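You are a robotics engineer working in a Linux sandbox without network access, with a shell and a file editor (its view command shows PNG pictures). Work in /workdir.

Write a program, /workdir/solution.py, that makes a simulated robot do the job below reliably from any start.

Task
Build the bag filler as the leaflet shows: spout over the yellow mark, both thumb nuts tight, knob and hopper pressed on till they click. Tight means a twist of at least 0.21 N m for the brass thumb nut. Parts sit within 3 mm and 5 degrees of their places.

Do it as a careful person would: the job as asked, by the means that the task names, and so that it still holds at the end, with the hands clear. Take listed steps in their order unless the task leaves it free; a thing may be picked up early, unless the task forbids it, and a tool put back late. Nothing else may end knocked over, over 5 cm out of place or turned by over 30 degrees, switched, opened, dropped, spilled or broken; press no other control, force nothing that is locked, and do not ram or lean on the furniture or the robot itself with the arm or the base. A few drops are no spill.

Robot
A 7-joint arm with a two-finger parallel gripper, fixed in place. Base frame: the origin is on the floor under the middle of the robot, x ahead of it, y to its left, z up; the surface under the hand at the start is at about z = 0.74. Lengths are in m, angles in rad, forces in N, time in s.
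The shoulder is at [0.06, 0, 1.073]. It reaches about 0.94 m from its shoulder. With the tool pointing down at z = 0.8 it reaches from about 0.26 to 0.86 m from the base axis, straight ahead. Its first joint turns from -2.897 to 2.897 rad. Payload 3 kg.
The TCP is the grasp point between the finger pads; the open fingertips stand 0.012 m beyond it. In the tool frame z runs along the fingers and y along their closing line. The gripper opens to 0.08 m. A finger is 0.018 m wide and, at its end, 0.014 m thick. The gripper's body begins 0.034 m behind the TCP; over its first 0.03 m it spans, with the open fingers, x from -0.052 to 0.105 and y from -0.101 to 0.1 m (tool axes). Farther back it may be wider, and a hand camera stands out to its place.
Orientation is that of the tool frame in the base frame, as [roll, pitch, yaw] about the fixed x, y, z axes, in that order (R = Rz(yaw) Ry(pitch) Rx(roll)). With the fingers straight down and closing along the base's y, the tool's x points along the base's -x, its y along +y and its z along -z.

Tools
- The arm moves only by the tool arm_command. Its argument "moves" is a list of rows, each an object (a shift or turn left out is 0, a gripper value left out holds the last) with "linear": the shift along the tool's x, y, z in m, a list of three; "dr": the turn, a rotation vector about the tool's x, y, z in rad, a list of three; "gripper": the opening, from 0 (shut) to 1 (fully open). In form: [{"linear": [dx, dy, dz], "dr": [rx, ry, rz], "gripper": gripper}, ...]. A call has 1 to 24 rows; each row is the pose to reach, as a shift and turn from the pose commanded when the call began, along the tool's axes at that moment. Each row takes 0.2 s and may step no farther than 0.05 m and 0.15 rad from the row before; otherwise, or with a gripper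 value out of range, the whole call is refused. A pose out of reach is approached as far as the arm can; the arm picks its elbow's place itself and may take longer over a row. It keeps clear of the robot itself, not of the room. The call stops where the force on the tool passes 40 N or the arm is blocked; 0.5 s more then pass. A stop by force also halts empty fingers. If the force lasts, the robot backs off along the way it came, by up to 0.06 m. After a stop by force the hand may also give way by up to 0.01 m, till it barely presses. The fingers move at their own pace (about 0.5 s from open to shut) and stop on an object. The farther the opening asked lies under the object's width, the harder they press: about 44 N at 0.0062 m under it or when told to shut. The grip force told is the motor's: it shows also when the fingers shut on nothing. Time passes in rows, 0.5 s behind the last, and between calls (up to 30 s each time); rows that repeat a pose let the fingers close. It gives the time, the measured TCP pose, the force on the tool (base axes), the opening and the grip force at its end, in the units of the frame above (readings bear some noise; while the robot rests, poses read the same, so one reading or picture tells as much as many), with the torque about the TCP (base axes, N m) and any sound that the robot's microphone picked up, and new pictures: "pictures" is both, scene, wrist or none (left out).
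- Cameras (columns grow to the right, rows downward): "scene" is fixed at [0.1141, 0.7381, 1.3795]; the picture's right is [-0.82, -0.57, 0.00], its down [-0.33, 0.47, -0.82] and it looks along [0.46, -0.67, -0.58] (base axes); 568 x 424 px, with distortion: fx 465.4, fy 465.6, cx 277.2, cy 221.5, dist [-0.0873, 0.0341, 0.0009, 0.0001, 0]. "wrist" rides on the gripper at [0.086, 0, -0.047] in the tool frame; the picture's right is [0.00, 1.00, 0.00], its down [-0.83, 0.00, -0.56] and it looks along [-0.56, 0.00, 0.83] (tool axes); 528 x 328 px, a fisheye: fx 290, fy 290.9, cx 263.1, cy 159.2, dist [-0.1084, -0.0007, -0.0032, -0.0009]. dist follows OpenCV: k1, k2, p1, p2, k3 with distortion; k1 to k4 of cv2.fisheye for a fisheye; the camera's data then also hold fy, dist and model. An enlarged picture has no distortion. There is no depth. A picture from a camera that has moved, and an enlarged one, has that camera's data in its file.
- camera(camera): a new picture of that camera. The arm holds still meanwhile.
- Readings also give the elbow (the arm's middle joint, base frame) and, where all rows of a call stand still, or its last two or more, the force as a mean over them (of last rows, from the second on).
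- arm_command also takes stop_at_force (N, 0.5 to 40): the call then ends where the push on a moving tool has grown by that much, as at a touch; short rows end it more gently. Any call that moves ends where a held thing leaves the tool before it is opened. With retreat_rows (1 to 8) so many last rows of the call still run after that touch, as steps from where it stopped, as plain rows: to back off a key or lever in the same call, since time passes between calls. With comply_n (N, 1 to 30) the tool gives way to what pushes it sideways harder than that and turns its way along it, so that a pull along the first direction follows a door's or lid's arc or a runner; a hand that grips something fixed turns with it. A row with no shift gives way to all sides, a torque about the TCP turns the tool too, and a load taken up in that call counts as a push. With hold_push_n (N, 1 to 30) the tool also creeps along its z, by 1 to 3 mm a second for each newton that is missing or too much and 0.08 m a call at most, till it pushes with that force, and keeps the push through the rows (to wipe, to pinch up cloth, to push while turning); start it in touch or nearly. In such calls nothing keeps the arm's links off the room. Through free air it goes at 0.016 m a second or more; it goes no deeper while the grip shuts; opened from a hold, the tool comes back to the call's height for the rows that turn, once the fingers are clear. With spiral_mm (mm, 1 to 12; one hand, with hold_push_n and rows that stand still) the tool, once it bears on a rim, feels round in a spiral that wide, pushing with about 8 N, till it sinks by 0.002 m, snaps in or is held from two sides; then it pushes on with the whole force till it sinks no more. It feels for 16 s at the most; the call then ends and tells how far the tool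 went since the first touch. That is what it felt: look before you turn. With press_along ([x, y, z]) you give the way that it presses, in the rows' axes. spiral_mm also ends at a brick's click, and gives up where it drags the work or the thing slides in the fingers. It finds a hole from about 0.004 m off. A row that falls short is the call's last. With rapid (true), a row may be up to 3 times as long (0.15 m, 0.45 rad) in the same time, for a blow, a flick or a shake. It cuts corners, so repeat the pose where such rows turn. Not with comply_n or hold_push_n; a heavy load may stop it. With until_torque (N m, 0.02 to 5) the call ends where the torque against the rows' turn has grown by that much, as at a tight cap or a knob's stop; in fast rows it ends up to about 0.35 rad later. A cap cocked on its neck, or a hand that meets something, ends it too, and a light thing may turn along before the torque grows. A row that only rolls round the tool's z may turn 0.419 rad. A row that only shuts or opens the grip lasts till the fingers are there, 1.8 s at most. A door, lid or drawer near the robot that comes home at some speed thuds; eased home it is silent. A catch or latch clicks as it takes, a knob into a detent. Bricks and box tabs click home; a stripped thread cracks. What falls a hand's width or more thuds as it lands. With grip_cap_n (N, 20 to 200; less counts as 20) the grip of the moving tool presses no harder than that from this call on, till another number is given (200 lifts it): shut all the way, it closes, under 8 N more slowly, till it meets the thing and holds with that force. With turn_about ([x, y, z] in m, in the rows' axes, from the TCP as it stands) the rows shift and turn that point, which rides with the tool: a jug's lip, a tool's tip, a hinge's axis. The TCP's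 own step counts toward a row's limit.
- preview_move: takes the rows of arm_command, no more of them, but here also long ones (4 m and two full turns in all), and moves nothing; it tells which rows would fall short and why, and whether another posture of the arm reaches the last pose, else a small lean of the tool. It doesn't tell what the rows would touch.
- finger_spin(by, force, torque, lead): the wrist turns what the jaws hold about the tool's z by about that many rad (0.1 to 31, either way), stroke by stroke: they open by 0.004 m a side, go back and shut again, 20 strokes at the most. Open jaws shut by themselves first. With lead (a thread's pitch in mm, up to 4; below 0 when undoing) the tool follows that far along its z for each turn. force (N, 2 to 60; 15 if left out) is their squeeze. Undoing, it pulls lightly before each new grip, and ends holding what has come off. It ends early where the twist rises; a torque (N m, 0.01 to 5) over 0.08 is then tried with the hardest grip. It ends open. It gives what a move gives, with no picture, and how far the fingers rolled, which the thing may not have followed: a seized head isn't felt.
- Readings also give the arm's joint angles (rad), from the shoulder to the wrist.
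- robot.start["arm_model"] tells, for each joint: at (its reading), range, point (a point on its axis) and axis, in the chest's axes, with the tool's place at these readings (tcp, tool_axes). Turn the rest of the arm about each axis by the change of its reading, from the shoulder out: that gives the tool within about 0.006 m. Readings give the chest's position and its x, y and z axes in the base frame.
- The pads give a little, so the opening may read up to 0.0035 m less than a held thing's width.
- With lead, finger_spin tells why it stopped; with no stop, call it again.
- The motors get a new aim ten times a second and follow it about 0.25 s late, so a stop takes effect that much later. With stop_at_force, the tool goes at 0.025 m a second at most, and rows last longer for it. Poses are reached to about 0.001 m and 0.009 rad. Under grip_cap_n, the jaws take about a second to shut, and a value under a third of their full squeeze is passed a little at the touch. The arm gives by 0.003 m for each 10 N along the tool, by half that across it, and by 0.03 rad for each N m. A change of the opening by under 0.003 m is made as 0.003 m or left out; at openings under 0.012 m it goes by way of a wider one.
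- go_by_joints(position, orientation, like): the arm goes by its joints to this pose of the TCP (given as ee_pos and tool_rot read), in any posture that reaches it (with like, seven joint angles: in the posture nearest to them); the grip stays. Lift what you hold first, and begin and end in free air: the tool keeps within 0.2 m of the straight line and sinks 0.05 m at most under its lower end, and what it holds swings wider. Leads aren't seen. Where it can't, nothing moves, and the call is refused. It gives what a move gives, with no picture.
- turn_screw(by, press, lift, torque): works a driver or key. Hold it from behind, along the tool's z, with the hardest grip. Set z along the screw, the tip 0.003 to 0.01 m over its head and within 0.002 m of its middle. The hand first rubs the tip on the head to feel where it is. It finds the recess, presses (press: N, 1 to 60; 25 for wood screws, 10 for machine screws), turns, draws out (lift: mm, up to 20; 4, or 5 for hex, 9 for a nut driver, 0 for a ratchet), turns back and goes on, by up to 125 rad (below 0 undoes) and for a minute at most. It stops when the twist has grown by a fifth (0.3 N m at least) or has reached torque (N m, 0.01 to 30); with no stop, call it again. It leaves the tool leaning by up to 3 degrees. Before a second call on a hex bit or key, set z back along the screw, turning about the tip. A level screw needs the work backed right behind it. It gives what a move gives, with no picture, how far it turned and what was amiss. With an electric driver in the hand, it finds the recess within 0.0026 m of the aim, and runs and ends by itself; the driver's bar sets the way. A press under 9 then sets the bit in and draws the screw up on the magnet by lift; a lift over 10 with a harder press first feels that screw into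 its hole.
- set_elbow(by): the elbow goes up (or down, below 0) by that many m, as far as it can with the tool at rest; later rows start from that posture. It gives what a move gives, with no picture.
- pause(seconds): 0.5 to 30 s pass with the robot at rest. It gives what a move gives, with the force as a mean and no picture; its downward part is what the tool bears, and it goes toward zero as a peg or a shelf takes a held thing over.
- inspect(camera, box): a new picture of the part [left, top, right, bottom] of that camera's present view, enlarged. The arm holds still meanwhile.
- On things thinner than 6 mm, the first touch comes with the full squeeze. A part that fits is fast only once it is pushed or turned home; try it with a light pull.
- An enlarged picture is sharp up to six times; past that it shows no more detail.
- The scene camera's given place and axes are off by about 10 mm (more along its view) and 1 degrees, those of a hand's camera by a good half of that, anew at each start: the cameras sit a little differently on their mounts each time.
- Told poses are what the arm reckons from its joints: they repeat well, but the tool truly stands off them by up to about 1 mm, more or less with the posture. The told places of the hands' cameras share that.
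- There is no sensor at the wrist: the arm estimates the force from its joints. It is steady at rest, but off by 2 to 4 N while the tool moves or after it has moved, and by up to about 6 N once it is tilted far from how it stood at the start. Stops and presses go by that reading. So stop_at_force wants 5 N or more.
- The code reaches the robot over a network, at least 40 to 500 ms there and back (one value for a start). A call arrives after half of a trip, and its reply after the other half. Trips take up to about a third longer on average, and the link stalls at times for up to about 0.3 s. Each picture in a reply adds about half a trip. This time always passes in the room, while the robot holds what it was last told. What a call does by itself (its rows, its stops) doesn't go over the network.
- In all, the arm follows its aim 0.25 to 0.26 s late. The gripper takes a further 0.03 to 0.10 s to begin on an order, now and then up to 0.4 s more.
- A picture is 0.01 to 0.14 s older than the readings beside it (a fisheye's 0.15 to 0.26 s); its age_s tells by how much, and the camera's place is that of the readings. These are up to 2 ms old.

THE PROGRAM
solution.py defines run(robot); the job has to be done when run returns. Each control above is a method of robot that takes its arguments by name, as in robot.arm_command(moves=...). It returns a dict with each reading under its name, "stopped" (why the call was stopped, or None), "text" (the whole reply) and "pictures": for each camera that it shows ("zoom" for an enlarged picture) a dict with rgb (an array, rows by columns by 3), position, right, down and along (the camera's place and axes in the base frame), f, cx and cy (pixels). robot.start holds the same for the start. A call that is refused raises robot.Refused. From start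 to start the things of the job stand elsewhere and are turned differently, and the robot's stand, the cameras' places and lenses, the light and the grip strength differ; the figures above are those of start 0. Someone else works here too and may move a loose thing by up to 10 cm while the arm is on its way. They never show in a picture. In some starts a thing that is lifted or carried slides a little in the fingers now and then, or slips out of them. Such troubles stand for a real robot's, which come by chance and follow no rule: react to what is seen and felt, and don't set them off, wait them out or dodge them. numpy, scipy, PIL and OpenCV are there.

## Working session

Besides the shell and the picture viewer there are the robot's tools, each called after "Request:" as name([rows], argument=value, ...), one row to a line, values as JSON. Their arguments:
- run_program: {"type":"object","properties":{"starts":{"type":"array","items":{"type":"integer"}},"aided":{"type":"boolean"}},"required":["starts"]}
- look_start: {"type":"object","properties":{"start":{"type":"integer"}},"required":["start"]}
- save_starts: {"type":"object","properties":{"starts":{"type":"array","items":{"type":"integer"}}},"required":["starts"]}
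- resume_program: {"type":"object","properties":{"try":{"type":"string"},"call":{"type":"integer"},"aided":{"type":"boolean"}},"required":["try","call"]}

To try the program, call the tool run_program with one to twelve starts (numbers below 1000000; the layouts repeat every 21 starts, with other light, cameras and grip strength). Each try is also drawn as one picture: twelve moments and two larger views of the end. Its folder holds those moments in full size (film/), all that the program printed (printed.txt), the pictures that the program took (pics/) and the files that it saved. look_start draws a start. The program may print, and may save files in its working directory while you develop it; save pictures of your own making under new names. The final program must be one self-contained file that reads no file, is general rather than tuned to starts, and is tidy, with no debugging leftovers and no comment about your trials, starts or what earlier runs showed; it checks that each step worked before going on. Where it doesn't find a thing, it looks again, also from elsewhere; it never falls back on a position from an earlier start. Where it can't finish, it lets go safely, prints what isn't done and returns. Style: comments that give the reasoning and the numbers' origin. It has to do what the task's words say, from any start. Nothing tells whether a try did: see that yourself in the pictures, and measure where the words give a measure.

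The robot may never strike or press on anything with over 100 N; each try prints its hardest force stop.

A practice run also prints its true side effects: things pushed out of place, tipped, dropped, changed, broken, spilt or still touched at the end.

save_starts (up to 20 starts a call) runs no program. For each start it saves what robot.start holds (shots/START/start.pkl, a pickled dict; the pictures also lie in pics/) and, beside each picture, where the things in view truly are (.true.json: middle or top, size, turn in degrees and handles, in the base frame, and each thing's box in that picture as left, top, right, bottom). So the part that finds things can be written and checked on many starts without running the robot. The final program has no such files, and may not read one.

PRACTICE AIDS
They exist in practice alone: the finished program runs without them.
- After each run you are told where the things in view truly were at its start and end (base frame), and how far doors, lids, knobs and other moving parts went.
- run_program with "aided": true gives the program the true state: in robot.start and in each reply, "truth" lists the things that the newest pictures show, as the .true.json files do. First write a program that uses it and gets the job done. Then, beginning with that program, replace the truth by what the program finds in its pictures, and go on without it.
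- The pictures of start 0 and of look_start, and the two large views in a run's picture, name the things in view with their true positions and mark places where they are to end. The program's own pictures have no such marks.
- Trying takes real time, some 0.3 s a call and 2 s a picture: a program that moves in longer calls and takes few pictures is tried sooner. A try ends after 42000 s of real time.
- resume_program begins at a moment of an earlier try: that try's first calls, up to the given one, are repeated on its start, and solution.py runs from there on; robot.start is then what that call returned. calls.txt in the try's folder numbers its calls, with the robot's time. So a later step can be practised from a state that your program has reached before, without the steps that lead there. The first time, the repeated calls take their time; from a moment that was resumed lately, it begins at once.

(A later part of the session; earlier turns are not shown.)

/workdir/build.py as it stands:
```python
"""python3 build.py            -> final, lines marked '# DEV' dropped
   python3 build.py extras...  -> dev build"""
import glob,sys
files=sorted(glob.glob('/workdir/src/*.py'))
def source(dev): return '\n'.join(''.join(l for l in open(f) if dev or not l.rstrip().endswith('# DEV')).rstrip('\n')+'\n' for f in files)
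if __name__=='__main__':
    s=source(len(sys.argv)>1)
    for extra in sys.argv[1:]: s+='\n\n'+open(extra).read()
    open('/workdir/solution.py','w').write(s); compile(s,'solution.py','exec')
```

Request:
run_program(starts=[83,87,90,92,95,96,97,98,99,100,101,102])

```text
start 83: the program ran to its end; ended at 1364 s after 576 calls; force stops 0; side effects: none; picture: runs/023_start83/film.png
truly, at the start (base frame, m): filler base middle [0.556, 0.181, 0.827], turned -91.0 degrees; long sleeve middle [0.76, 0.245, 0.795], turned 90.0 degrees; short sleeve middle [0.667, 0.171, 0.753], turned -62.0 degrees; long sleeve middle [0.76, 0.065, 0.795], turned 90.0 degrees; short sleeve middle [0.689, 0.069, 0.753], turned 11.0 degrees; white slide bed middle [0.64, 0.35, 0.748], turned 0.0 degrees; steel spout middle [0.836, -0.151, 0.76], turned -133.0 degrees; green portion slide middle [0.527, -0.046, 0.756], turned 21.0 degrees; grey top plate middle [0.673, 0.44, 0.745], turned 1.0 degrees; green hopper lid middle [0.5, -0.206, 0.756], turned 92.0 degrees; brass thumb nut middle [0.515, 0.419, 0.748], turned 87.0 degrees; brass thumb nut middle [0.644, 0.015, 0.748], turned 53.0 degrees; red slide knob middle [0.766, -0.038, 0.756], turned 93.0 degrees; hopper middle [0.712, -0.169, 0.779], turned 14.0 degrees; peg board middle [0.76, 0.155, 0.755], turned -90.0 degrees
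truly, at the end (base frame, m): filler base middle [0.556, 0.182, 0.827], turned -91.0 degrees; long sleeve middle [0.557, 0.281, 0.801], turned 72.0 degrees; long sleeve middle [0.554, 0.081, 0.801], turned 104.0 degrees; white slide bed middle [0.555, 0.181, 0.857], turned -91.0 degrees; steel spout middle [0.556, 0.221, 0.837], turned 149.0 degrees; green portion slide middle [0.539, 0.182, 0.875], turned -91.0 degrees; grey top plate middle [0.555, 0.181, 0.891], turned 89.0 degrees; green hopper lid middle [0.556, 0.181, 0.973], turned 135.0 degrees; brass thumb nut middle [0.558, 0.282, 0.904], turned 71.0 degrees; brass thumb nut middle [0.554, 0.082, 0.904], turned 97.0 degrees; red slide knob middle [0.512, 0.156, 0.893], turned 63.0 degrees; hopper middle [0.555, 0.181, 0.925], turned 57.0 degrees; peg board middle [0.76, 0.155, 0.755], turned -90.0 degrees
The bag filler is built. | END real 6510

start 87: the program ran to its end; ended at 1609 s after 788 calls; force stops 0; side effects: none; picture: runs/023_start87/film.png
truly, at the start (base frame, m): filler base middle [0.511, -0.157, 0.827], turned 145.0 degrees; long sleeve middle [0.756, -0.301, 0.795], turned 48.0 degrees; short sleeve middle [0.771, -0.198, 0.753], turned -102.0 degrees; long sleeve middle [0.637, -0.435, 0.795], turned 48.0 degrees; short sleeve middle [0.716, -0.33, 0.761], turned 78.0 degrees; white slide bed middle [0.658, -0.055, 0.748], turned -54.0 degrees; steel spout middle [0.538, -0.339, 0.76], turned 145.0 degrees; green portion slide middle [0.355, -0.396, 0.756], turned -52.0 degrees; grey top plate middle [0.83, -0.057, 0.745], turned -44.0 degrees; green hopper lid middle [0.189, -0.485, 0.756], turned -51.0 degrees; brass thumb nut middle [0.584,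 -0.389, 0.748], turned 26.0 degrees; brass thumb nut middle [0.653, -0.263, 0.748], turned 130.0 degrees; red slide knob middle [0.31, -0.539, 0.756], turned 146.0 degrees; hopper middle [0.447, -0.534, 0.779], turned 27.0 degrees; wooden mill drawer middle [0.17, -0.672, 0.762], turned -135.0 degrees; grinding cone middle [0.283, -0.644, 0.783], turned -135.0 degrees
truly, at the end (base frame, m): filler base middle [0.511, -0.157, 0.827], turned 145.0 degrees; long sleeve middle [0.592, -0.215, 0.801], turned 57.0 degrees; long sleeve middle [0.429, -0.099, 0.801], turned 55.0 degrees; white slide bed middle [0.51, -0.157, 0.857], turned 145.0 degrees; steel spout middle [0.543, -0.18, 0.837], turned 175.0 degrees; green portion slide middle [0.52, -0.143, 0.875], turned 144.0 degrees; grey top plate middle [0.511, -0.157, 0.891], turned -36.0 degrees; green hopper lid middle [0.511, -0.157, 0.973], turned 4.0 degrees; brass thumb nut middle [0.429, -0.099, 0.904], turned 165.0 degrees; brass thumb nut middle [0.592, -0.214, 0.904], turned -8.0 degrees; red slide knob middle [0.515, -0.106, 0.893], turned 154.0 degrees; hopper middle [0.511, -0.157, 0.925], turned 50.0 degrees
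The bag filler is built. | END real 6669

start 90: the program ran to its end; ended at 995 s after 487 calls; force stops 0; side effects: none; picture: runs/023_start90/film.png
truly, at the start (base frame, m): filler base middle [0.575, 0.305, 0.827], turned -90.0 degrees; long sleeve middle [0.77, 0.42, 0.795], turned 91.0 degrees; short sleeve middle [0.634, 0.665, 0.753], turned -2.0 degrees; long sleeve middle [0.774, 0.24, 0.795], turned 91.0 degrees; short sleeve middle [0.705, 0.185, 0.753], turned -179.0 degrees; white slide bed middle [0.606, 0.523, 0.748], turned -8.0 degrees; steel spout middle [0.681, 0.292, 0.76], turned -127.0 degrees; green portion slide middle [0.525, 0.094, 0.756], turned 4.0 degrees; grey top plate middle [0.678, 0.62, 0.745], turned 4.0 degrees; green hopper lid middle [0.54, -0.067, 0.756], turned -129.0 degrees; brass thumb nut middle [0.441, 0.312, 0.748], turned 70.0 degrees; brass thumb nut middle [0.71, 0.133, 0.748], turned -128.0 degrees; red slide knob middle [0.477, 0.425, 0.756], turned -147.0 degrees; hopper middle [0.772, 0.015, 0.779], turned 10.0 degrees; grinding cone middle [0.655, -0.155, 0.783], turned -90.0 degrees; wooden mill drawer middle [0.596, -0.255, 0.762], turned -90.0 degrees
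truly, at the end (base frame, m): filler base middle [0.575, 0.305, 0.827], turned -90.0 degrees; long sleeve middle [0.574, 0.405, 0.801], turned 118.0 degrees; long sleeve middle [0.574, 0.206, 0.801], turned 106.0 degrees; short sleeve middle [0.575, 0.405, 0.872], turned 55.0 degrees; white slide bed middle [0.575, 0.305, 0.857], turned -90.0 degrees; steel spout middle [0.575, 0.345, 0.837], turned 90.0 degrees; green portion slide middle [0.559, 0.305, 0.875], turned -90.0 degrees; grey top plate middle [0.575, 0.305, 0.891], turned -90.0 degrees; green hopper lid middle [0.575, 0.305, 0.973], turned -85.0 degrees; brass thumb nut middle [0.575, 0.405, 0.904], turned 160.0 degrees; brass thumb nut middle [0.574, 0.205, 0.904], turned -42.0 degrees; red slide knob middle [0.531, 0.279, 0.893], turned -147.0 degrees; hopper middle [0.575, 0.305, 0.925], turned 41.0 degrees; peg board middle [0.772, 0.33, 0.755], turned -89.0 degrees; leaflet middle [0.912, 0.318, 0.873], turned -90.0 degrees
The bag filler is built. | END real 5041

start 92: the program ran to its end; ended at 976 s after 481 calls; force stops 0; side effects: none; picture: runs/023_start92/film.png
truly, at the start (base frame, m): filler base middle [0.574, 0.111, 0.827], turned -93.0 degrees; long sleeve middle [0.754, 0.181, 0.795], turned 94.0 degrees; short sleeve middle [0.769, 0.252, 0.753], turned 67.0 degrees; long sleeve middle [0.768, 0.002, 0.795], turned 94.0 degrees; short sleeve middle [0.695, 0.135, 0.753], turned 51.0 degrees; white slide bed middle [0.668, 0.332, 0.748], turned -3.0 degrees; steel spout middle [0.679, -0.018, 0.76], turned 92.0 degrees; green portion slide middle [0.641, -0.105, 0.756], turned 2.0 degrees; grey top plate middle [0.555, 0.433, 0.745], turned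 -3.0 degrees; green hopper lid middle [0.65, -0.22, 0.756], turned -14.0 degrees; brass thumb nut middle [0.715, 0.247, 0.748], turned 101.0 degrees; brass thumb nut middle [0.753, -0.102, 0.748], turned -38.0 degrees; red slide knob middle [0.398, 0.01, 0.756], turned 141.0 degrees; hopper middle [0.8, -0.239, 0.779], turned 67.0 degrees; grinding cone middle [0.655, -0.355, 0.783], turned -90.0 degrees
truly, at the end (base frame, m): filler base middle [0.573, 0.111, 0.827], turned -93.0 degrees; long sleeve middle [0.578, 0.212, 0.801], turned 106.0 degrees; short sleeve middle [0.578, 0.211, 0.872], turned -41.0 degrees; white slide bed middle [0.573, 0.111, 0.857], turned -93.0 degrees; steel spout middle [0.575, 0.15, 0.837], turned 57.0 degrees; green portion slide middle [0.557, 0.112, 0.875], turned -93.0 degrees; grey top plate middle [0.574, 0.111, 0.891], turned 88.0 degrees; green hopper lid middle [0.574, 0.111, 0.973], turned 14.0 degrees; brass thumb nut middle [0.578, 0.211, 0.904], turned 112.0 degrees; brass thumb nut middle [0.569, 0.011, 0.904], turned 22.0 degrees; red slide knob middle [0.529, 0.087, 0.893], turned 95.0 degrees; hopper middle [0.574, 0.111, 0.925], turned 95.0 degrees; peg board middle [0.761, 0.092, 0.755], turned -86.0 degrees; leaflet middle [0.914, 0.114, 0.873], turned -91.0 degrees
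The bag filler is built. | END real 4850

start 95: the program ran to its end; ended at 1150 s after 540 calls; force stops 0; side effects: none; picture: runs/023_start95/film.png
truly, at the start (base frame, m): filler base middle [0.351, 0.349, 0.827], turned -45.0 degrees; long sleeve middle [0.534, 0.636, 0.795], turned 124.0 degrees; short sleeve middle [0.429, 0.58, 0.753], turned 0.0 degrees; long sleeve middle [0.635, 0.487, 0.795], turned 124.0 degrees; short sleeve middle [0.38, 0.463, 0.753], turned -21.0 degrees; white slide bed middle [0.343, 0.619, 0.748], turned 50.0 degrees; steel spout middle [0.53, 0.464, 0.76], turned 136.0 degrees; green portion slide middle [0.595, 0.337, 0.756], turned 52.0 degrees; grey top plate middle [0.221, 0.647, 0.745], turned 55.0 degrees; green hopper lid middle [0.701, 0.167, 0.756], turned -50.0 degrees; brass thumb nut middle [0.359, 0.518, 0.748], turned 128.0 degrees; brass thumb nut middle [0.468, 0.125, 0.748], turned 37.0 degrees; red slide knob middle [0.474, 0.706, 0.756], turned -58.0 degrees; hopper middle [0.809, 0.343, 0.779], turned 153.0 degrees
truly, at the end (base frame, m): filler base middle [0.351, 0.348, 0.827], turned -45.0 degrees; long sleeve middle [0.279, 0.418, 0.801], turned 127.0 degrees; short sleeve middle [0.421, 0.278, 0.872], turned -31.0 degrees; long sleeve middle [0.421, 0.278, 0.801], turned 109.0 degrees; white slide bed middle [0.351, 0.348, 0.857], turned -44.0 degrees; steel spout middle [0.322, 0.376, 0.837], turned 76.0 degrees; green portion slide middle [0.339, 0.337, 0.875], turned -44.0 degrees; grey top plate middle [0.351, 0.348, 0.891], turned 135.0 degrees; green hopper lid middle [0.35, 0.348, 0.973], turned -19.0 degrees; brass thumb nut middle [0.279, 0.419,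 0.904], turned 11.0 degrees; brass thumb nut middle [0.422, 0.278, 0.904], turned 36.0 degrees; red slide knob middle [0.339, 0.299, 0.893], turned -71.0 degrees; hopper middle [0.351, 0.348, 0.925], turned 155.0 degrees
The bag filler is built. | END real 5080

start 96: the program ran to its end; ended at 962 s after 495 calls; force stops 1, the hardest at 40 N; side effects: none; picture: runs/023_start96/film.png
truly, at the start (base frame, m): filler base middle [0.575, 0.305, 0.827], turned -90.0 degrees; long sleeve middle [0.777, 0.458, 0.795], turned 85.0 degrees; short sleeve middle [0.761, 0.421, 0.761], turned 12.0 degrees; long sleeve middle [0.76, 0.279, 0.795], turned 85.0 degrees; short sleeve middle [0.656, 0.637, 0.763], turned 176.0 degrees; white slide bed middle [0.499, 0.499, 0.748], turned 12.0 degrees; steel spout middle [0.631, -0.014, 0.76], turned 103.0 degrees; green portion slide middle [0.614, 0.111, 0.756], turned 180.0 degrees; grey top plate middle [0.584, 0.612, 0.745], turned 6.0 degrees; green hopper lid middle [0.417, 0.049, 0.756], turned -86.0 degrees; brass thumb nut middle [0.699, 0.437, 0.748], turned -148.0 degrees; brass thumb nut middle [0.683, 0.335, 0.748], turned 38.0 degrees; red slide knob middle [0.456, 0.241, 0.756], turned -179.0 degrees; hopper middle [0.852, 0.024, 0.779], turned 109.0 degrees; wooden mill drawer middle [0.596, -0.255, 0.762], turned -90.0 degrees; grinding cone middle [0.655, -0.155, 0.783], turned -90.0 degrees
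truly, at the end (base frame, m): filler base middle [0.574, 0.304, 0.827], turned -90.0 degrees; long sleeve middle [0.574, 0.404, 0.801], turned 154.0 degrees; white slide bed middle [0.573, 0.304, 0.857], turned -90.0 degrees; steel spout middle [0.573, 0.344, 0.837], turned 90.0 degrees; green portion slide middle [0.557, 0.305, 0.875], turned -90.0 degrees; grey top plate middle [0.573, 0.304, 0.891], turned -90.0 degrees; green hopper lid middle [0.574, 0.305, 0.973], turned -71.0 degrees; brass thumb nut middle [0.573, 0.404, 0.904], turned 108.0 degrees; brass thumb nut middle [0.574, 0.204, 0.904], turned -102.0 degrees; red slide knob middle [0.53, 0.279, 0.893], turned 167.0 degrees; hopper middle [0.573, 0.304, 0.925], turned 139.0 degrees; peg board middle [0.768, 0.368, 0.755], turned -95.0 degrees; leaflet middle [0.913, 0.358, 0.873], turned -90.0 degrees
The bag filler is built. | END real 5069

start 97: the program ran to its end; ended at 1363 s after 614 calls; force stops 0; side effects: none; picture: runs/023_start97/film.png
truly, at the start (base frame, m): filler base middle [0.279, 0.415, 0.827], turned 41.0 degrees; long sleeve middle [0.451, 0.68, 0.795], turned 121.0 degrees; short sleeve middle [0.184, 0.848, 0.753], turned 80.0 degrees; long sleeve middle [0.544, 0.526, 0.795], turned 121.0 degrees; short sleeve middle [0.322, 0.778, 0.753], turned 38.0 degrees; white slide bed middle [0.182, 0.532, 0.748], turned 50.0 degrees; steel spout middle [0.742, 0.444, 0.76], turned 5.0 degrees; green portion slide middle [0.336, 0.266, 0.756], turned 73.0 degrees; grey top plate middle [0.19, 0.766, 0.745], turned 47.0 degrees; green hopper lid middle [0.542, 0.329, 0.756], turned -24.0 degrees; brass thumb nut middle [0.41, 0.393, 0.748],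 turned -140.0 degrees; brass thumb nut middle [0.372, 0.719, 0.748], turned 47.0 degrees; red slide knob middle [0.319, 0.687, 0.756], turned 30.0 degrees; hopper middle [0.631, 0.473, 0.779], turned 137.0 degrees
truly, at the end (base frame, m): filler base middle [0.28, 0.415, 0.827], turned 40.0 degrees; long sleeve middle [0.203, 0.351, 0.801], turned 136.0 degrees; short sleeve middle [0.356, 0.48, 0.872], turned -70.0 degrees; long sleeve middle [0.356, 0.479, 0.801], turned 66.0 degrees; short sleeve middle [0.203, 0.351, 0.872], turned 92.0 degrees; white slide bed middle [0.28, 0.415, 0.857], turned 40.0 degrees; steel spout middle [0.25, 0.389, 0.837], turned 40.0 degrees; green portion slide middle [0.29, 0.402, 0.875], turned 40.0 degrees; grey top plate middle [0.28, 0.414, 0.891], turned 40.0 degrees; green hopper lid middle [0.279, 0.415, 0.973], turned 1.0 degrees; brass thumb nut middle [0.203, 0.35, 0.904], turned 171.0 degrees; brass thumb nut middle [0.356, 0.479, 0.904], turned 58.0 degrees; red slide knob middle [0.328, 0.397, 0.893], turned 40.0 degrees; hopper middle [0.28, 0.414, 0.925], turned 161.0 degrees
The bag filler is built. | END real 6168

start 98: the program ran to its end; ended at 1058 s after 527 calls; force stops 0; side effects: none; picture: runs/023_start98/film.png
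truly, at the start (base frame, m): filler base middle [0.398, 0.559, 0.827], turned -44.0 degrees; long sleeve middle [0.445, 0.737, 0.795], turned 141.0 degrees; short sleeve middle [0.175, 0.757, 0.764], turned 4.0 degrees; long sleeve middle [0.585, 0.624, 0.795], turned 141.0 degrees; short sleeve middle [0.658, 0.521, 0.753], turned 63.0 degrees; white slide bed middle [0.306, 0.74, 0.748], turned 49.0 degrees; steel spout middle [0.579, 0.473, 0.76], turned -171.0 degrees; green portion slide middle [0.441, 0.31, 0.756], turned -15.0 degrees; grey top plate middle [0.207, 0.759, 0.745], turned 46.0 degrees; green hopper lid middle [0.661, 0.257, 0.756], turned 128.0 degrees; brass thumb nut middle [0.349, 0.421, 0.748], turned 67.0 degrees; brass thumb nut middle [0.413, 0.668, 0.748], turned 144.0 degrees; red slide knob middle [0.514, 0.566, 0.756], turned -49.0 degrees; hopper middle [0.763, 0.476, 0.779], turned 63.0 degrees
truly, at the end (base frame, m): filler base middle [0.398, 0.559, 0.827], turned -44.0 degrees; long sleeve middle [0.326, 0.628, 0.801], turned -175.0 degrees; long sleeve middle [0.469, 0.489, 0.801], turned 172.0 degrees; short sleeve middle [0.47, 0.49, 0.872], turned 139.0 degrees; white slide bed middle [0.398, 0.559, 0.857], turned -44.0 degrees; steel spout middle [0.369, 0.587, 0.837], turned 136.0 degrees; green portion slide middle [0.387, 0.547, 0.875], turned -43.0 degrees; grey top plate middle [0.398, 0.558, 0.891], turned 136.0 degrees; green hopper lid middle [0.397, 0.558, 0.973], turned 158.0 degrees; brass thumb nut middle [0.47, 0.489, 0.904], turned 80.0 degrees; brass thumb nut middle [0.326, 0.628, 0.904], turned 11.0 degrees; red slide knob middle [0.387, 0.51, 0.893], turned 130.0 degrees; hopper middle [0.398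, 0.558, 0.925], turned 80.0 degrees; peg board middle [0.515, 0.681, 0.755], turned -39.0 degrees; leaflet middle [0.63, 0.782, 0.873], turned -46.0 degrees
The bag filler is built. | END real 5234

start 99: the program ran to its end; ended at 1055 s after 483 calls; force stops 0; side effects: none; picture: runs/023_start99/film.png
truly, at the start (base frame, m): filler base middle [0.228, 0.536, 0.827], turned 116.0 degrees; long sleeve middle [0.392, 0.756, 0.795], turned 135.0 degrees; short sleeve middle [0.247, 0.725, 0.753], turned -91.0 degrees; long sleeve middle [0.52, 0.629, 0.795], turned 135.0 degrees; short sleeve middle [0.455, 0.599, 0.753], turned 14.0 degrees; white slide bed middle [0.205, 0.771, 0.748], turned 45.0 degrees; steel spout middle [0.643, 0.454, 0.76], turned 105.0 degrees; green portion slide middle [0.439, 0.463, 0.756], turned 42.0 degrees; grey top plate middle [0.099, 0.8, 0.745], turned 57.0 degrees; green hopper lid middle [0.408, 0.279, 0.756], turned -129.0 degrees; brass thumb nut middle [0.338, 0.649, 0.748], turned -118.0 degrees; brass thumb nut middle [0.542, 0.376, 0.748], turned -98.0 degrees; red slide knob middle [0.385, 0.599, 0.756], turned -34.0 degrees; hopper middle [0.62, 0.572, 0.779], turned 142.0 degrees
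truly, at the end (base frame, m): filler base middle [0.228, 0.535, 0.827], turned 116.0 degrees; long sleeve middle [0.271, 0.445, 0.801], turned 139.0 degrees; short sleeve middle [0.272, 0.446, 0.872], turned 27.0 degrees; white slide bed middle [0.227, 0.535, 0.857], turned 116.0 degrees; green portion slide middle [0.242, 0.542, 0.875], turned 116.0 degrees; grey top plate middle [0.228, 0.535, 0.891], turned 116.0 degrees; green hopper lid middle [0.228, 0.535, 0.973], turned -103.0 degrees; brass thumb nut middle [0.272, 0.446, 0.904], turned 147.0 degrees; red slide knob middle [0.255, 0.577, 0.893], turned 69.0 degrees; hopper middle [0.228, 0.535, 0.925], turned 152.0 degrees
The bag filler is built. | END real 5030

start 100: the program ran to its end; ended at 1104 s after 544 calls; force stops 0; side effects: none; picture: runs/023_start100/film.png
truly, at the start (base frame, m): filler base middle [0.238, 0.475, 0.827], turned -122.0 degrees; long sleeve middle [0.41, 0.75, 0.795], turned 135.0 degrees; short sleeve middle [0.483, 0.593, 0.753], turned -159.0 degrees; long sleeve middle [0.536, 0.622, 0.795], turned 135.0 degrees; short sleeve middle [0.51, 0.377, 0.753], turned -31.0 degrees; white slide bed middle [0.254, 0.752, 0.748], turned -131.0 degrees; steel spout middle [0.497, 0.525, 0.76], turned 119.0 degrees; green portion slide middle [0.396, 0.423, 0.756], turned 39.0 degrees; grey top plate middle [0.199, 0.827, 0.745], turned 47.0 degrees; green hopper lid middle [0.439, 0.268, 0.756], turned -96.0 degrees; brass thumb nut middle [0.273, 0.675, 0.748], turned 48.0 degrees; brass thumb nut middle [0.433, 0.613, 0.748], turned 150.0 degrees; red slide knob middle [0.34, 0.71, 0.756], turned 117.0 degrees; hopper middle [0.587, 0.471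, 0.779], turned 111.0 degrees
truly, at the end (base frame, m): filler base middle [0.239, 0.474, 0.827], turned -122.0 degrees; long sleeve middle [0.185, 0.39, 0.801], turned -175.0 degrees; short sleeve middle [0.292, 0.558, 0.872], turned 169.0 degrees; long sleeve middle [0.292, 0.558, 0.801], turned 159.0 degrees; short sleeve middle [0.185, 0.389, 0.872], turned 26.0 degrees; white slide bed middle [0.239, 0.475, 0.857], turned -122.0 degrees; steel spout middle [0.26, 0.508, 0.837], turned 178.0 degrees; green portion slide middle [0.224, 0.482, 0.875], turned -122.0 degrees; grey top plate middle [0.239, 0.473, 0.891], turned -122.0 degrees; green hopper lid middle [0.239, 0.474, 0.973], turned -49.0 degrees; brass thumb nut middle [0.292, 0.559, 0.904], turned 84.0 degrees; brass thumb nut middle [0.185, 0.389, 0.904], turned -158.0 degrees; red slide knob middle [0.187, 0.475, 0.893], turned 134.0 degrees; hopper middle [0.239, 0.473, 0.925], turned 138.0 degrees
The bag filler is built. | END real 5239

start 101: the program ran to its end; ended at 1091 s after 486 calls; force stops 1, the hardest at 40 N; side effects: none; picture: runs/023_start101/film.png
truly, at the start (base frame, m): filler base middle [0.457, 0.274, 0.827], turned 21.0 degrees; long sleeve middle [0.736, 0.328, 0.795], turned 89.0 degrees; short sleeve middle [0.696, 0.095, 0.753], turned -2.0 degrees; long sleeve middle [0.733, 0.148, 0.795], turned 89.0 degrees; short sleeve middle [0.728, -0.015, 0.753], turned 107.0 degrees; white slide bed middle [0.592, 0.434, 0.748], turned -3.0 degrees; steel spout middle [0.582, 0.001, 0.76], turned -47.0 degrees; green portion slide middle [0.517, -0.198, 0.756], turned -72.0 degrees; grey top plate middle [0.572, 0.535, 0.745],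 turned -5.0 degrees; green hopper lid middle [0.644, -0.134, 0.756], turned 173.0 degrees; brass thumb nut middle [0.478, -0.042, 0.748], turned -1.0 degrees; brass thumb nut middle [0.637, 0.141, 0.748], turned 1.0 degrees; red slide knob middle [0.583, 0.1, 0.756], turned 128.0 degrees; hopper middle [0.864, -0.086, 0.779], turned 178.0 degrees; peg board middle [0.734, 0.238, 0.755], turned -91.0 degrees
truly, at the end (base frame, m): filler base middle [0.457, 0.273, 0.827], turned 21.0 degrees; long sleeve middle [0.551, 0.309, 0.801], turned 106.0 degrees; long sleeve middle [0.364, 0.238, 0.801], turned 106.0 degrees; white slide bed middle [0.457, 0.273, 0.857], turned 21.0 degrees; steel spout middle [0.42, 0.259, 0.837], turned -9.0 degrees; green portion slide middle [0.464, 0.257, 0.875], turned 20.0 degrees; grey top plate middle [0.457, 0.274, 0.891], turned -159.0 degrees; green hopper lid middle [0.457, 0.274, 0.973], turned -137.0 degrees; brass thumb nut middle [0.551, 0.309, 0.904], turned 25.0 degrees; brass thumb nut middle [0.364, 0.238, 0.904], turned 7.0 degrees; red slide knob middle [0.498, 0.24, 0.893], turned 179.0 degrees; hopper middle [0.457, 0.274, 0.925], turned -177.0 degrees
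The bag filler is built. | END real 5379

start 102: the program ran to its end; ended at 973 s after 485 calls; force stops 0; side effects: none; picture: runs/023_start102/film.png
truly, at the start (base frame, m): filler base middle [0.541, 0.267, 0.827], turned -94.0 degrees; long sleeve middle [0.78, 0.358, 0.795], turned 88.0 degrees; short sleeve middle [0.689, 0.203, 0.753], turned 81.0 degrees; long sleeve middle [0.772, 0.178, 0.795], turned 88.0 degrees; short sleeve middle [0.755, 0.103, 0.753], turned -2.0 degrees; white slide bed middle [0.621, 0.467, 0.748], turned 3.0 degrees; steel spout middle [0.702, 0.103, 0.76], turned 16.0 degrees; green portion slide middle [0.569, 0.054, 0.756], turned -3.0 degrees; grey top plate middle [0.57, 0.564, 0.745], turned 8.0 degrees; green hopper lid middle [0.697, -0.084, 0.756], turned -91.0 degrees; brass thumb nut middle [0.788, 0.419, 0.748], turned -9.0 degrees; brass thumb nut middle [0.652, 0.275, 0.748], turned 41.0 degrees; red slide knob middle [0.694, 0.037, 0.756], turned 147.0 degrees; hopper middle [0.862, -0.047, 0.779], turned -117.0 degrees; grinding cone middle [0.655, -0.205, 0.783], turned -90.0 degrees; peg board middle [0.776, 0.268, 0.755], turned -92.0 degrees
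truly, at the end (base frame, m): filler base middle [0.54, 0.267, 0.827], turned -94.0 degrees; long sleeve middle [0.547, 0.366, 0.801], turned 145.0 degrees; short sleeve middle [0.547, 0.367, 0.872], turned 93.0 degrees; long sleeve middle [0.533, 0.167, 0.801], turned 93.0 degrees; white slide bed middle [0.54, 0.267, 0.857], turned -94.0 degrees; steel spout middle [0.542, 0.307, 0.837], turned -64.0 degrees; green portion slide middle [0.524, 0.269, 0.875], turned -94.0 degrees; grey top plate middle [0.539, 0.267, 0.891], turned 86.0 degrees; green hopper lid middle [0.539, 0.267, 0.973], turned -51.0 degrees; brass thumb nut middle [0.533, 0.167, 0.904], turned 33.0 degrees; brass thumb nut middle [0.547, 0.367, 0.904], turned -67.0 degrees; red slide knob middle [0.495, 0.245, 0.893], turned 99.0 degrees; hopper middle [0.539, 0.267, 0.925], turned -107.0 degrees; peg board middle [0.776, 0.268, 0.755], turned -92.0 degrees
The bag filler is built. | END real 4559
```

```bash
cd /workdir; for s in 83 87 90 92 95 96 97 98 99 100 101 102; do echo "== $s"; grep -E 'centre|drawn|Trouble|40 N \| stopped|aside|rough|shove|caught|spiral \[' runs/023_start$s/log.txt | cut -c1-130; done
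```

```text
== 83
Trouble with the slide: the slide is not where it was seen.
   aside slide [319.3 403.9] [-0.4 -8.2 -0.0] 8.26 0 0 0.547 #112
   centre -0.258 [0.9 0.9] [0.7 -0.3 -0.0] #201
== 87
Trouble with the spout: the spout is not where it was seen.
Trouble with the short sleeve: the fingers did not get round the short sleeve.
Trouble with the nut: the nut slipped out of the fingers.
Trouble with the nut: it lies the other way up.
   aside nut [394.4 -344.3] [45.0 -0.0 -25.0] 180 90 20 8.98 #154
   aside nut [394.4 -344.3] [-15.0 0.0 45.0] 90 0 30 4.81 #165
Trouble with the nut: the nut is not where it was seen.
Trouble with the knob: the fingers did not get round the knob.
   centre 2.16 [1.0 0.9] [0.3 0.5 -0.0] #203
   drawn 25.8 [-0.4 -1.1 0.7] [-0.9 -0.0 0.5] #203
   centre 0.467 [1.0 0.9] [1.4 -0.9 -0.0] #205
== 90
   centre -0.253 [0.9 0.9] [0.7 -0.2 -0.0] #165
== 92
   spiral [-0.5 -0.9 0.1] #68
   centre 0.235 [0.9 0.9] [0.4 -0.3 -0.0] #163
== 95
Trouble with the slide: the slide slipped out of the fingers.
   centre 0.961 [1.0 0.9] [1.0 -0.5 -0.0] #169
   drawn 26 [0.6 -0.5 3.8] [-0.6 -0.0 -0.7] #169
   centre -0.315 [1.0 0.9] [-0.7 0.9 -0.0] #171
== 96
     > 420 arm_command heard: snap | stops so far: 1, the hardest at 40 N | stopped in row 4: the force on the tool passed its lim
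   centre -1.81 [1.0 0.9] [-0.0 0.6 -0.0] #161
   drawn 25.5 [1.3 1.5 -2.6] [-1.0 -0.0 0.1] #161
   centre -0.798 [0.9 0.9] [-0.4 -0.9 -0.0] #163
== 97
Trouble with the long sleeve: the long sleeve slipped out of the fingers.
Trouble with the spout: the spout slipped out of the fingers.
   spiral [-1.7 2.5 -0.4] #102
   spiral [-1.0 0.3 0.4] #162
   centre 2.01 [0.9 0.9] [0.1 0.8 0.0] #182
   drawn 26 [0.1 -0.7 0.3] [0.4 0.1 0.2] #182
   centre 0.0684 [0.9 0.9] [-1.5 -1.3 -0.0] #184
== 98
   aside short sleeve [141.6 473.0] [-0.0 -0.0 -0.0] 0 0 0 0.0276 #27
   aside top plate [155.2 551.9] [0.0 -0.0 -0.0] 8.54e-07 0 0 0.471 #38
   centre -0.523 [0.9 0.9] [0.7 0.9 -0.0] #188
   drawn 25.8 [1.5 0.3 0.5] [0.2 -0.1 0.3] #188
   centre 0.444 [1.0 0.9] [0.5 -0.6 -0.0] #190
   spiral [-0.7 0.1 -0.1] #216
== 99
   centre 1.08 [0.9 0.9] [-0.8 -0.1 -0.0] #173
   drawn 25.5 [1.4 0.3 -3.6] [0.4 -0.0 -0.3] #173
   centre -0.37 [0.9 0.9] [0.7 -1.2 -0.0] #175
== 100
   spiral [-1.2 -0.1 0.3] #134
   centre 0.278 [1.0 0.9] [-0.6 -0.5 -0.0] #172
Trouble with the lid: the lid slipped out of the fingers.
== 101
   centre 0.712 [0.9 0.9] [0.5 -0.4 0.0] #162
   drawn 25.6 [-1.3 -0.1 2.3] [0.6 -0.1 -0.3] #162
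   centre 0.81 [0.9 0.9] [-0.1 0.1 0.0] #164
     > 459 arm_command heard: snap | stops so far: 1, the hardest at 40 N | stopped in row 2: the force on the tool passed its lim
== 102
   aside nut [341.0 437.6] [-15.1 7.7 -15.1] 0 0 0 2.77 #128
   centre -0.302 [1.0 0.9] [0.5 0.1 -0.0] #173
```

```bash
cd /workdir && python3 build.py && wc -l solution.py && awk 'length>120{print FILENAME":"FNR": "length}' solution.py | wc -l && awk 'length>120{print FNR": "$0}' solution.py; python3 -m pyflakes solution.py 2>&1 | head; grep -n -i 'say(\|DBG\|RANKS\|open(\|start [0-9]\|trial\|batch' solution.py | head -20
```

```text
2096 solution.py
16
277:     "slide": Shape(Block((-69, 69), (-22, 22), (0, 26)), Block((12.4, 39.4), (-55.4, -21), (8, 18), False), hole(16, 26, -20),
633:         self.on_table = self.within(self.bare, 70 * MM) & (np.linalg.norm(self.places - SHOULDER[:2], axis=-1) < FARTHEST)
743:             score = cv2.filter2D(paper, -1, behind / behind.sum() - before / before.sum(), borderType=cv2.BORDER_CONSTANT)
749:             place, support = fit(self.best_views(carry(foot, [0, 0.015, 0.026]), 4), SHAPES["leaflet"], foot @ turn(x=np.pi / 3),
777:             shared, whole = (cv2.blur(a, (5, 5)) for a in (sums * sums - squares, (count - 1) * (squares + count * 0.006 ** 2)))
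789:         witnesses = sum(np.isfinite(cKDTree(cloud).query(points, distance_upper_bound=4 * MM)[0]) for cloud in clouds if len(cloud))
1105:     "short sleeve": [Grip(20, 0, 0, 27), Grip(20, 0, 0, 22), Grip(20, 0, 0, 13.5, (75, 90)), Grip(27, 0, 0, 13.5, roll=90)],
1215:     for share, yaw, pitch, rise in itertools.product((0, -1, 1) if length.max() > 35 * MM else (0,), np.arange(0, 360, 15),
1250:         if (min(free) < min(free[0], 10 * MM) - MM or cv2.pointPolygonTest(table, (middle + way)[:2].tolist(), False) < 0
1429:         if self.held and (self.arm.width < 0.6 * self.held_width - 0.5 * MM or "left the tool" in self.arm.reply["text"]):
1447:         for twist, pitch, aside, farther in itertools.product(np.arange(-3, 5) * np.pi / 4, (pitch_of(like), -0.3, 0, 0.4),
1450:             options.append((0.15 * abs(twist) + 0.5 * abs(pitch - pitch_of(like)) + 0.3 * abs(aside) + 0.3 * (farther - 1),
1625:             other, rival = fit(views, part.shape, part.pose, spans(across, 1, along, pitch=along, yaw=twist), frame=tool)
1731:                 if free > 25 * MM and apart(place, self.built[0].pose) < OWN_AREA - 0.1 and bare.query(ground)[0].max() < 15 * MM:
1747:             if thing is not part and part.shape.holds(carry(inv(part.pose), [*thing.middle()[:2], thing.foot() - 5 * MM])):
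1763:                     plan = plan_move(part, place @ rest(kind, lean + short, TABLE), obstacles, self.obstacles(place, part),
python3.13: No module named pyflakes
690:    def peaks(self, trials, count, spacing):
694:        for place, scores in trials:
707:        def trials(resting):
727:        return self.peaks(itertools.chain(*map(trials, rests)), count, 0.8 * (shape.high - shape.low)[1])
739:        def trial(yaw):
748:        for foot, _ in self.peaks(map(trial, np.radians(np.arange(0, 360, 3))), 6, 0.24):
864:        parts, ranks = [], []
873:                    ranks.append(score + support)
874:        if len(parts) == count and min(ranks) > 1.3:
1010:            batch = poses[first:first + 21]
1011:            rows = [as_six(inv(self.aim) @ target).tolist() for target in batch]
1016:            self.aim = batch[-1]
```

```bash
cd /workdir && grep -l crack runs/02*/log.txt; grep -B8 -A9 'Trouble with the knob' runs/023_start87/log.txt | cut -c1-260; echo; grep -A12 'Trouble with the slide' runs/023_start83/log.txt | cut -c1-260; grep -B5 -A2 'the nut is not where' runs/023_start87/log.txt | cut -c1-200
```

```text
KNOB call 616 sim 1306 cpu 405 real 5680
   plan 0.00332 [0.0 0.0] 0 515 [0.0 0.0 23.0] 0 #183
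   look slide [2.1 0.6 0.6 0.0 0.0 4.5] 0.812 #184
   host [1.9 0.3 0.0 0.0 0.0 4.5] #185
   hover [0.2 0.1 -0.2] 0.902 0.74 0 #186
     > 622 arm_command stopped in row 4: FORCE
     > 627 arm_command stopped in row 5: FORCE
     > 628 arm_command stopped in row 3: FORCE
Trouble with the knob: the fingers did not get round the knob.
   untwist [39.4 -6.8 117.8 189.0 5.4 162.5 -4.7] [160.3 -6.8 0.0 189.0 0.0 162.5 0.0] [44.6 477.9 1133.8] [0.5 -33.8 -94.1] #187
     > 653 go_by_joints 
   untwisted 1 [127.6 -2.8 31.9 189.0 1.6 162.3 -1.0] #187
SURVEY call 679 sim 1410 cpu 438 real 5967 [0.8 1.2 0.7 -2.9 6.4 -2.6] hop[447 -533 779]r1.8 lid[189 -484 756]r1.8 kno[310 -538 756]r1.8 bas[511 -156 828]r0.0 lon[593 -214 801]r1.6 lon[429 -98 801]r1.6 bed[511 -156 857]r1.4 spo[543 -179 837]r1.7 sho[593 -214 8
KNOB call 679 sim 1410 cpu 438 real 5967
   plan 0.67 [-5.0 -5.0] 0 521 [0.0 -0.0 23.0] 0 #187
   look slide [0.5 0.5 -0.2 0.0 -0.0 -1.5] 0.921 #188
   host [0.5 0.7 -0.0 0.0 -0.0 -2.2] #189
   hover [0.7 0.7 -0.8] 0.788 0.74 0 #190

Trouble with the slide: the slide is not where it was seen.
   untwist [35.3 -3.8 -108.0 188.8 -3.0 162.3 3.3] [-74.4 -3.8 0.0 188.8 0.0 162.3 0.7] [412.8 -324.5 1131.2] [-25.7 23.0 -93.9] #112
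     > 271 go_by_joints 
   untwisted 1 [-47.1 -1.7 -26.9 188.7 -0.7 162.7 1.2] #112
SURVEY call 289 sim 663 cpu 227 real 2595 [-7.4 -3.4 7.4 -2.9 -11.0 0.9] top[674 439 745]r1.6 sli[540 181 876]L8r1.1 hop[712 -170 779]r1.7 lid[500 -206 756]r1.8 nut[644 15 748]r1.8 nut[515 419 748]r1.8 kno[767 -39 756]r1.7 bas[556 180 828]r0.0 lon[559 280 801]
SLIDE call 289 sim 663 cpu 227 real 2595
   aside slide [319.3 403.9] [-0.4 -8.2 -0.0] 8.26 0 0 0.547 #112
   hover [0.0 -0.0 -0.6] 0.892 0.859 8.26 #113
   grip 44.3 40.6 [-0.4 0.1 -0.2] [0.0 -0.2 0.3 -1.1 -5.1 5.7] #114
   first [0.3 -0.3 0.2 0.0 -0.3 -2.1] 0.88 0.726 #118
   slide [-0.2 0.5 -0.1 -0.0 -0.0 3.0] 0.852 0.865 #122
   plan 0.26 [0.3 -0.0] 0 375 [-30.0 -0.0 27.0] 0 #122
   look bed [-0.1 0.0 -0.2 -0.0 0.0 -0.0] 0.919 #123
   first [0.8 0.4 0.0 0.0 0.2 0.0] 0.798 0.868 #161
   slide [0.3 0.1 -0.1 0.0 1.2 0.0] 0.745 0.386 #165
     > 501 arm_command stopped in row 9: FORCE
   aside nut [394.4 -344.3] [-15.0 0.0 45.0] 90 0 30 4.81 #165
   hover [-14.9 -2.0 4.0] 0.271 0.74 90 #166
Trouble with the nut: the nut is not where it was seen.
   untwist [-199.5 -63.7 112.1 216.6 32.5 125.8 131.9] [-75.6 -63.7 0.0 216.6 0.0 125.8 171.9] [409.3 -329.3 1130.2] [-18.4 -18.0 -96.6] #166
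     > 510 go_by_joints 
```

```bash
cd /workdir && ls src dev && wc -l src/*.py solution.py && cat build.py dev/ed.py
```

```text
dev:
a.txt
b.txt
cal.pkl
cal0.py
cal1.py
cal2.py
closeups.pkl
debug.py
e7a.py
e7b.py
e7c.py
e7d.py
e7e.py
ed.py
id_0.pkl
id_12.pkl
inject.py
lib.py
m0.npy
meas.py
meas2.py
r117.py
src_b1
src_b2
src_b3
src_b4
src_b5
src_b6
stats.py
t3.py
t_cal.py
t_cal2.py
t_cal3.py
t_cal4.py
t_col.py
t_dbg.py
t_fall.py
t_findslide.py
t_hand.py
t_id.py
t_id2.py
t_knob.py
t_ladder.py
t_mock.py
t_plan.py
t_post.py
t_prof.py
t_reach.py
t_s.py
t_shapes.py
t_slide2.py
t_slide3.py
t_slide4.py
t_slide5.py
t_state.py
t_surv.py
t_surv2.py
t_world.py
t_x.py
t_x2.py
t_y.py
v0.py
w0.pkl
w10.pkl
w12.pkl
w13.pkl
w14.pkl
w15.pkl
w17.pkl
w18.pkl
w22.pkl
w23.pkl
w24.pkl
w25.pkl
w26.pkl
w27.pkl
w28.pkl
w3.pkl
w31.pkl
w33.pkl
w35.pkl
w37.pkl
w39.pkl
w4.pkl
w5.pkl
w8.pkl
world0.pkl
world10.pkl
world12.pkl
world13.pkl
world14.pkl
world15.pkl
world17.pkl
world18.pkl
world3.pkl
world4.pkl
world5.pkl
world8.pkl
x_aided.py
x_elbow.py
x_hand.py
x_nut.py

src:
00_head.py
10_shapes.py
20_vision.py
30_survey.py
40_arm.py
50_plan.py
60_job.py
70_mount.py
   114 src/00_head.py
   198 src/10_shapes.py
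   244 src/20_vision.py
   320 src/30_survey.py
   213 src/40_arm.py
   223 src/50_plan.py
   277 src/60_job.py
   524 src/70_mount.py
  2096 solution.py
  4209 total
"""python3 build.py            -> final, lines marked '# DEV' dropped
   python3 build.py extras...  -> dev build"""
import glob,sys
files=sorted(glob.glob('/workdir/src/*.py'))
def source(dev): return '\n'.join(''.join(l for l in open(f) if dev or not l.rstrip().endswith('# DEV')).rstrip('\n')+'\n' for f in files)
if __name__=='__main__':
    s=source(len(sys.argv)>1)
    for extra in sys.argv[1:]: s+='\n\n'+open(extra).read()
    open('/workdir/solution.py','w').write(s); compile(s,'solution.py','exec')
def rep(f,a,b):
    import glob
    f=glob.glob(f'/workdir/src/{f}*')[0] if '/' not in f else f
    s=open(f).read(); assert s.count(a)==1,(f,a,s.count(a)); open(f,'w').write(s.replace(a,b))
```

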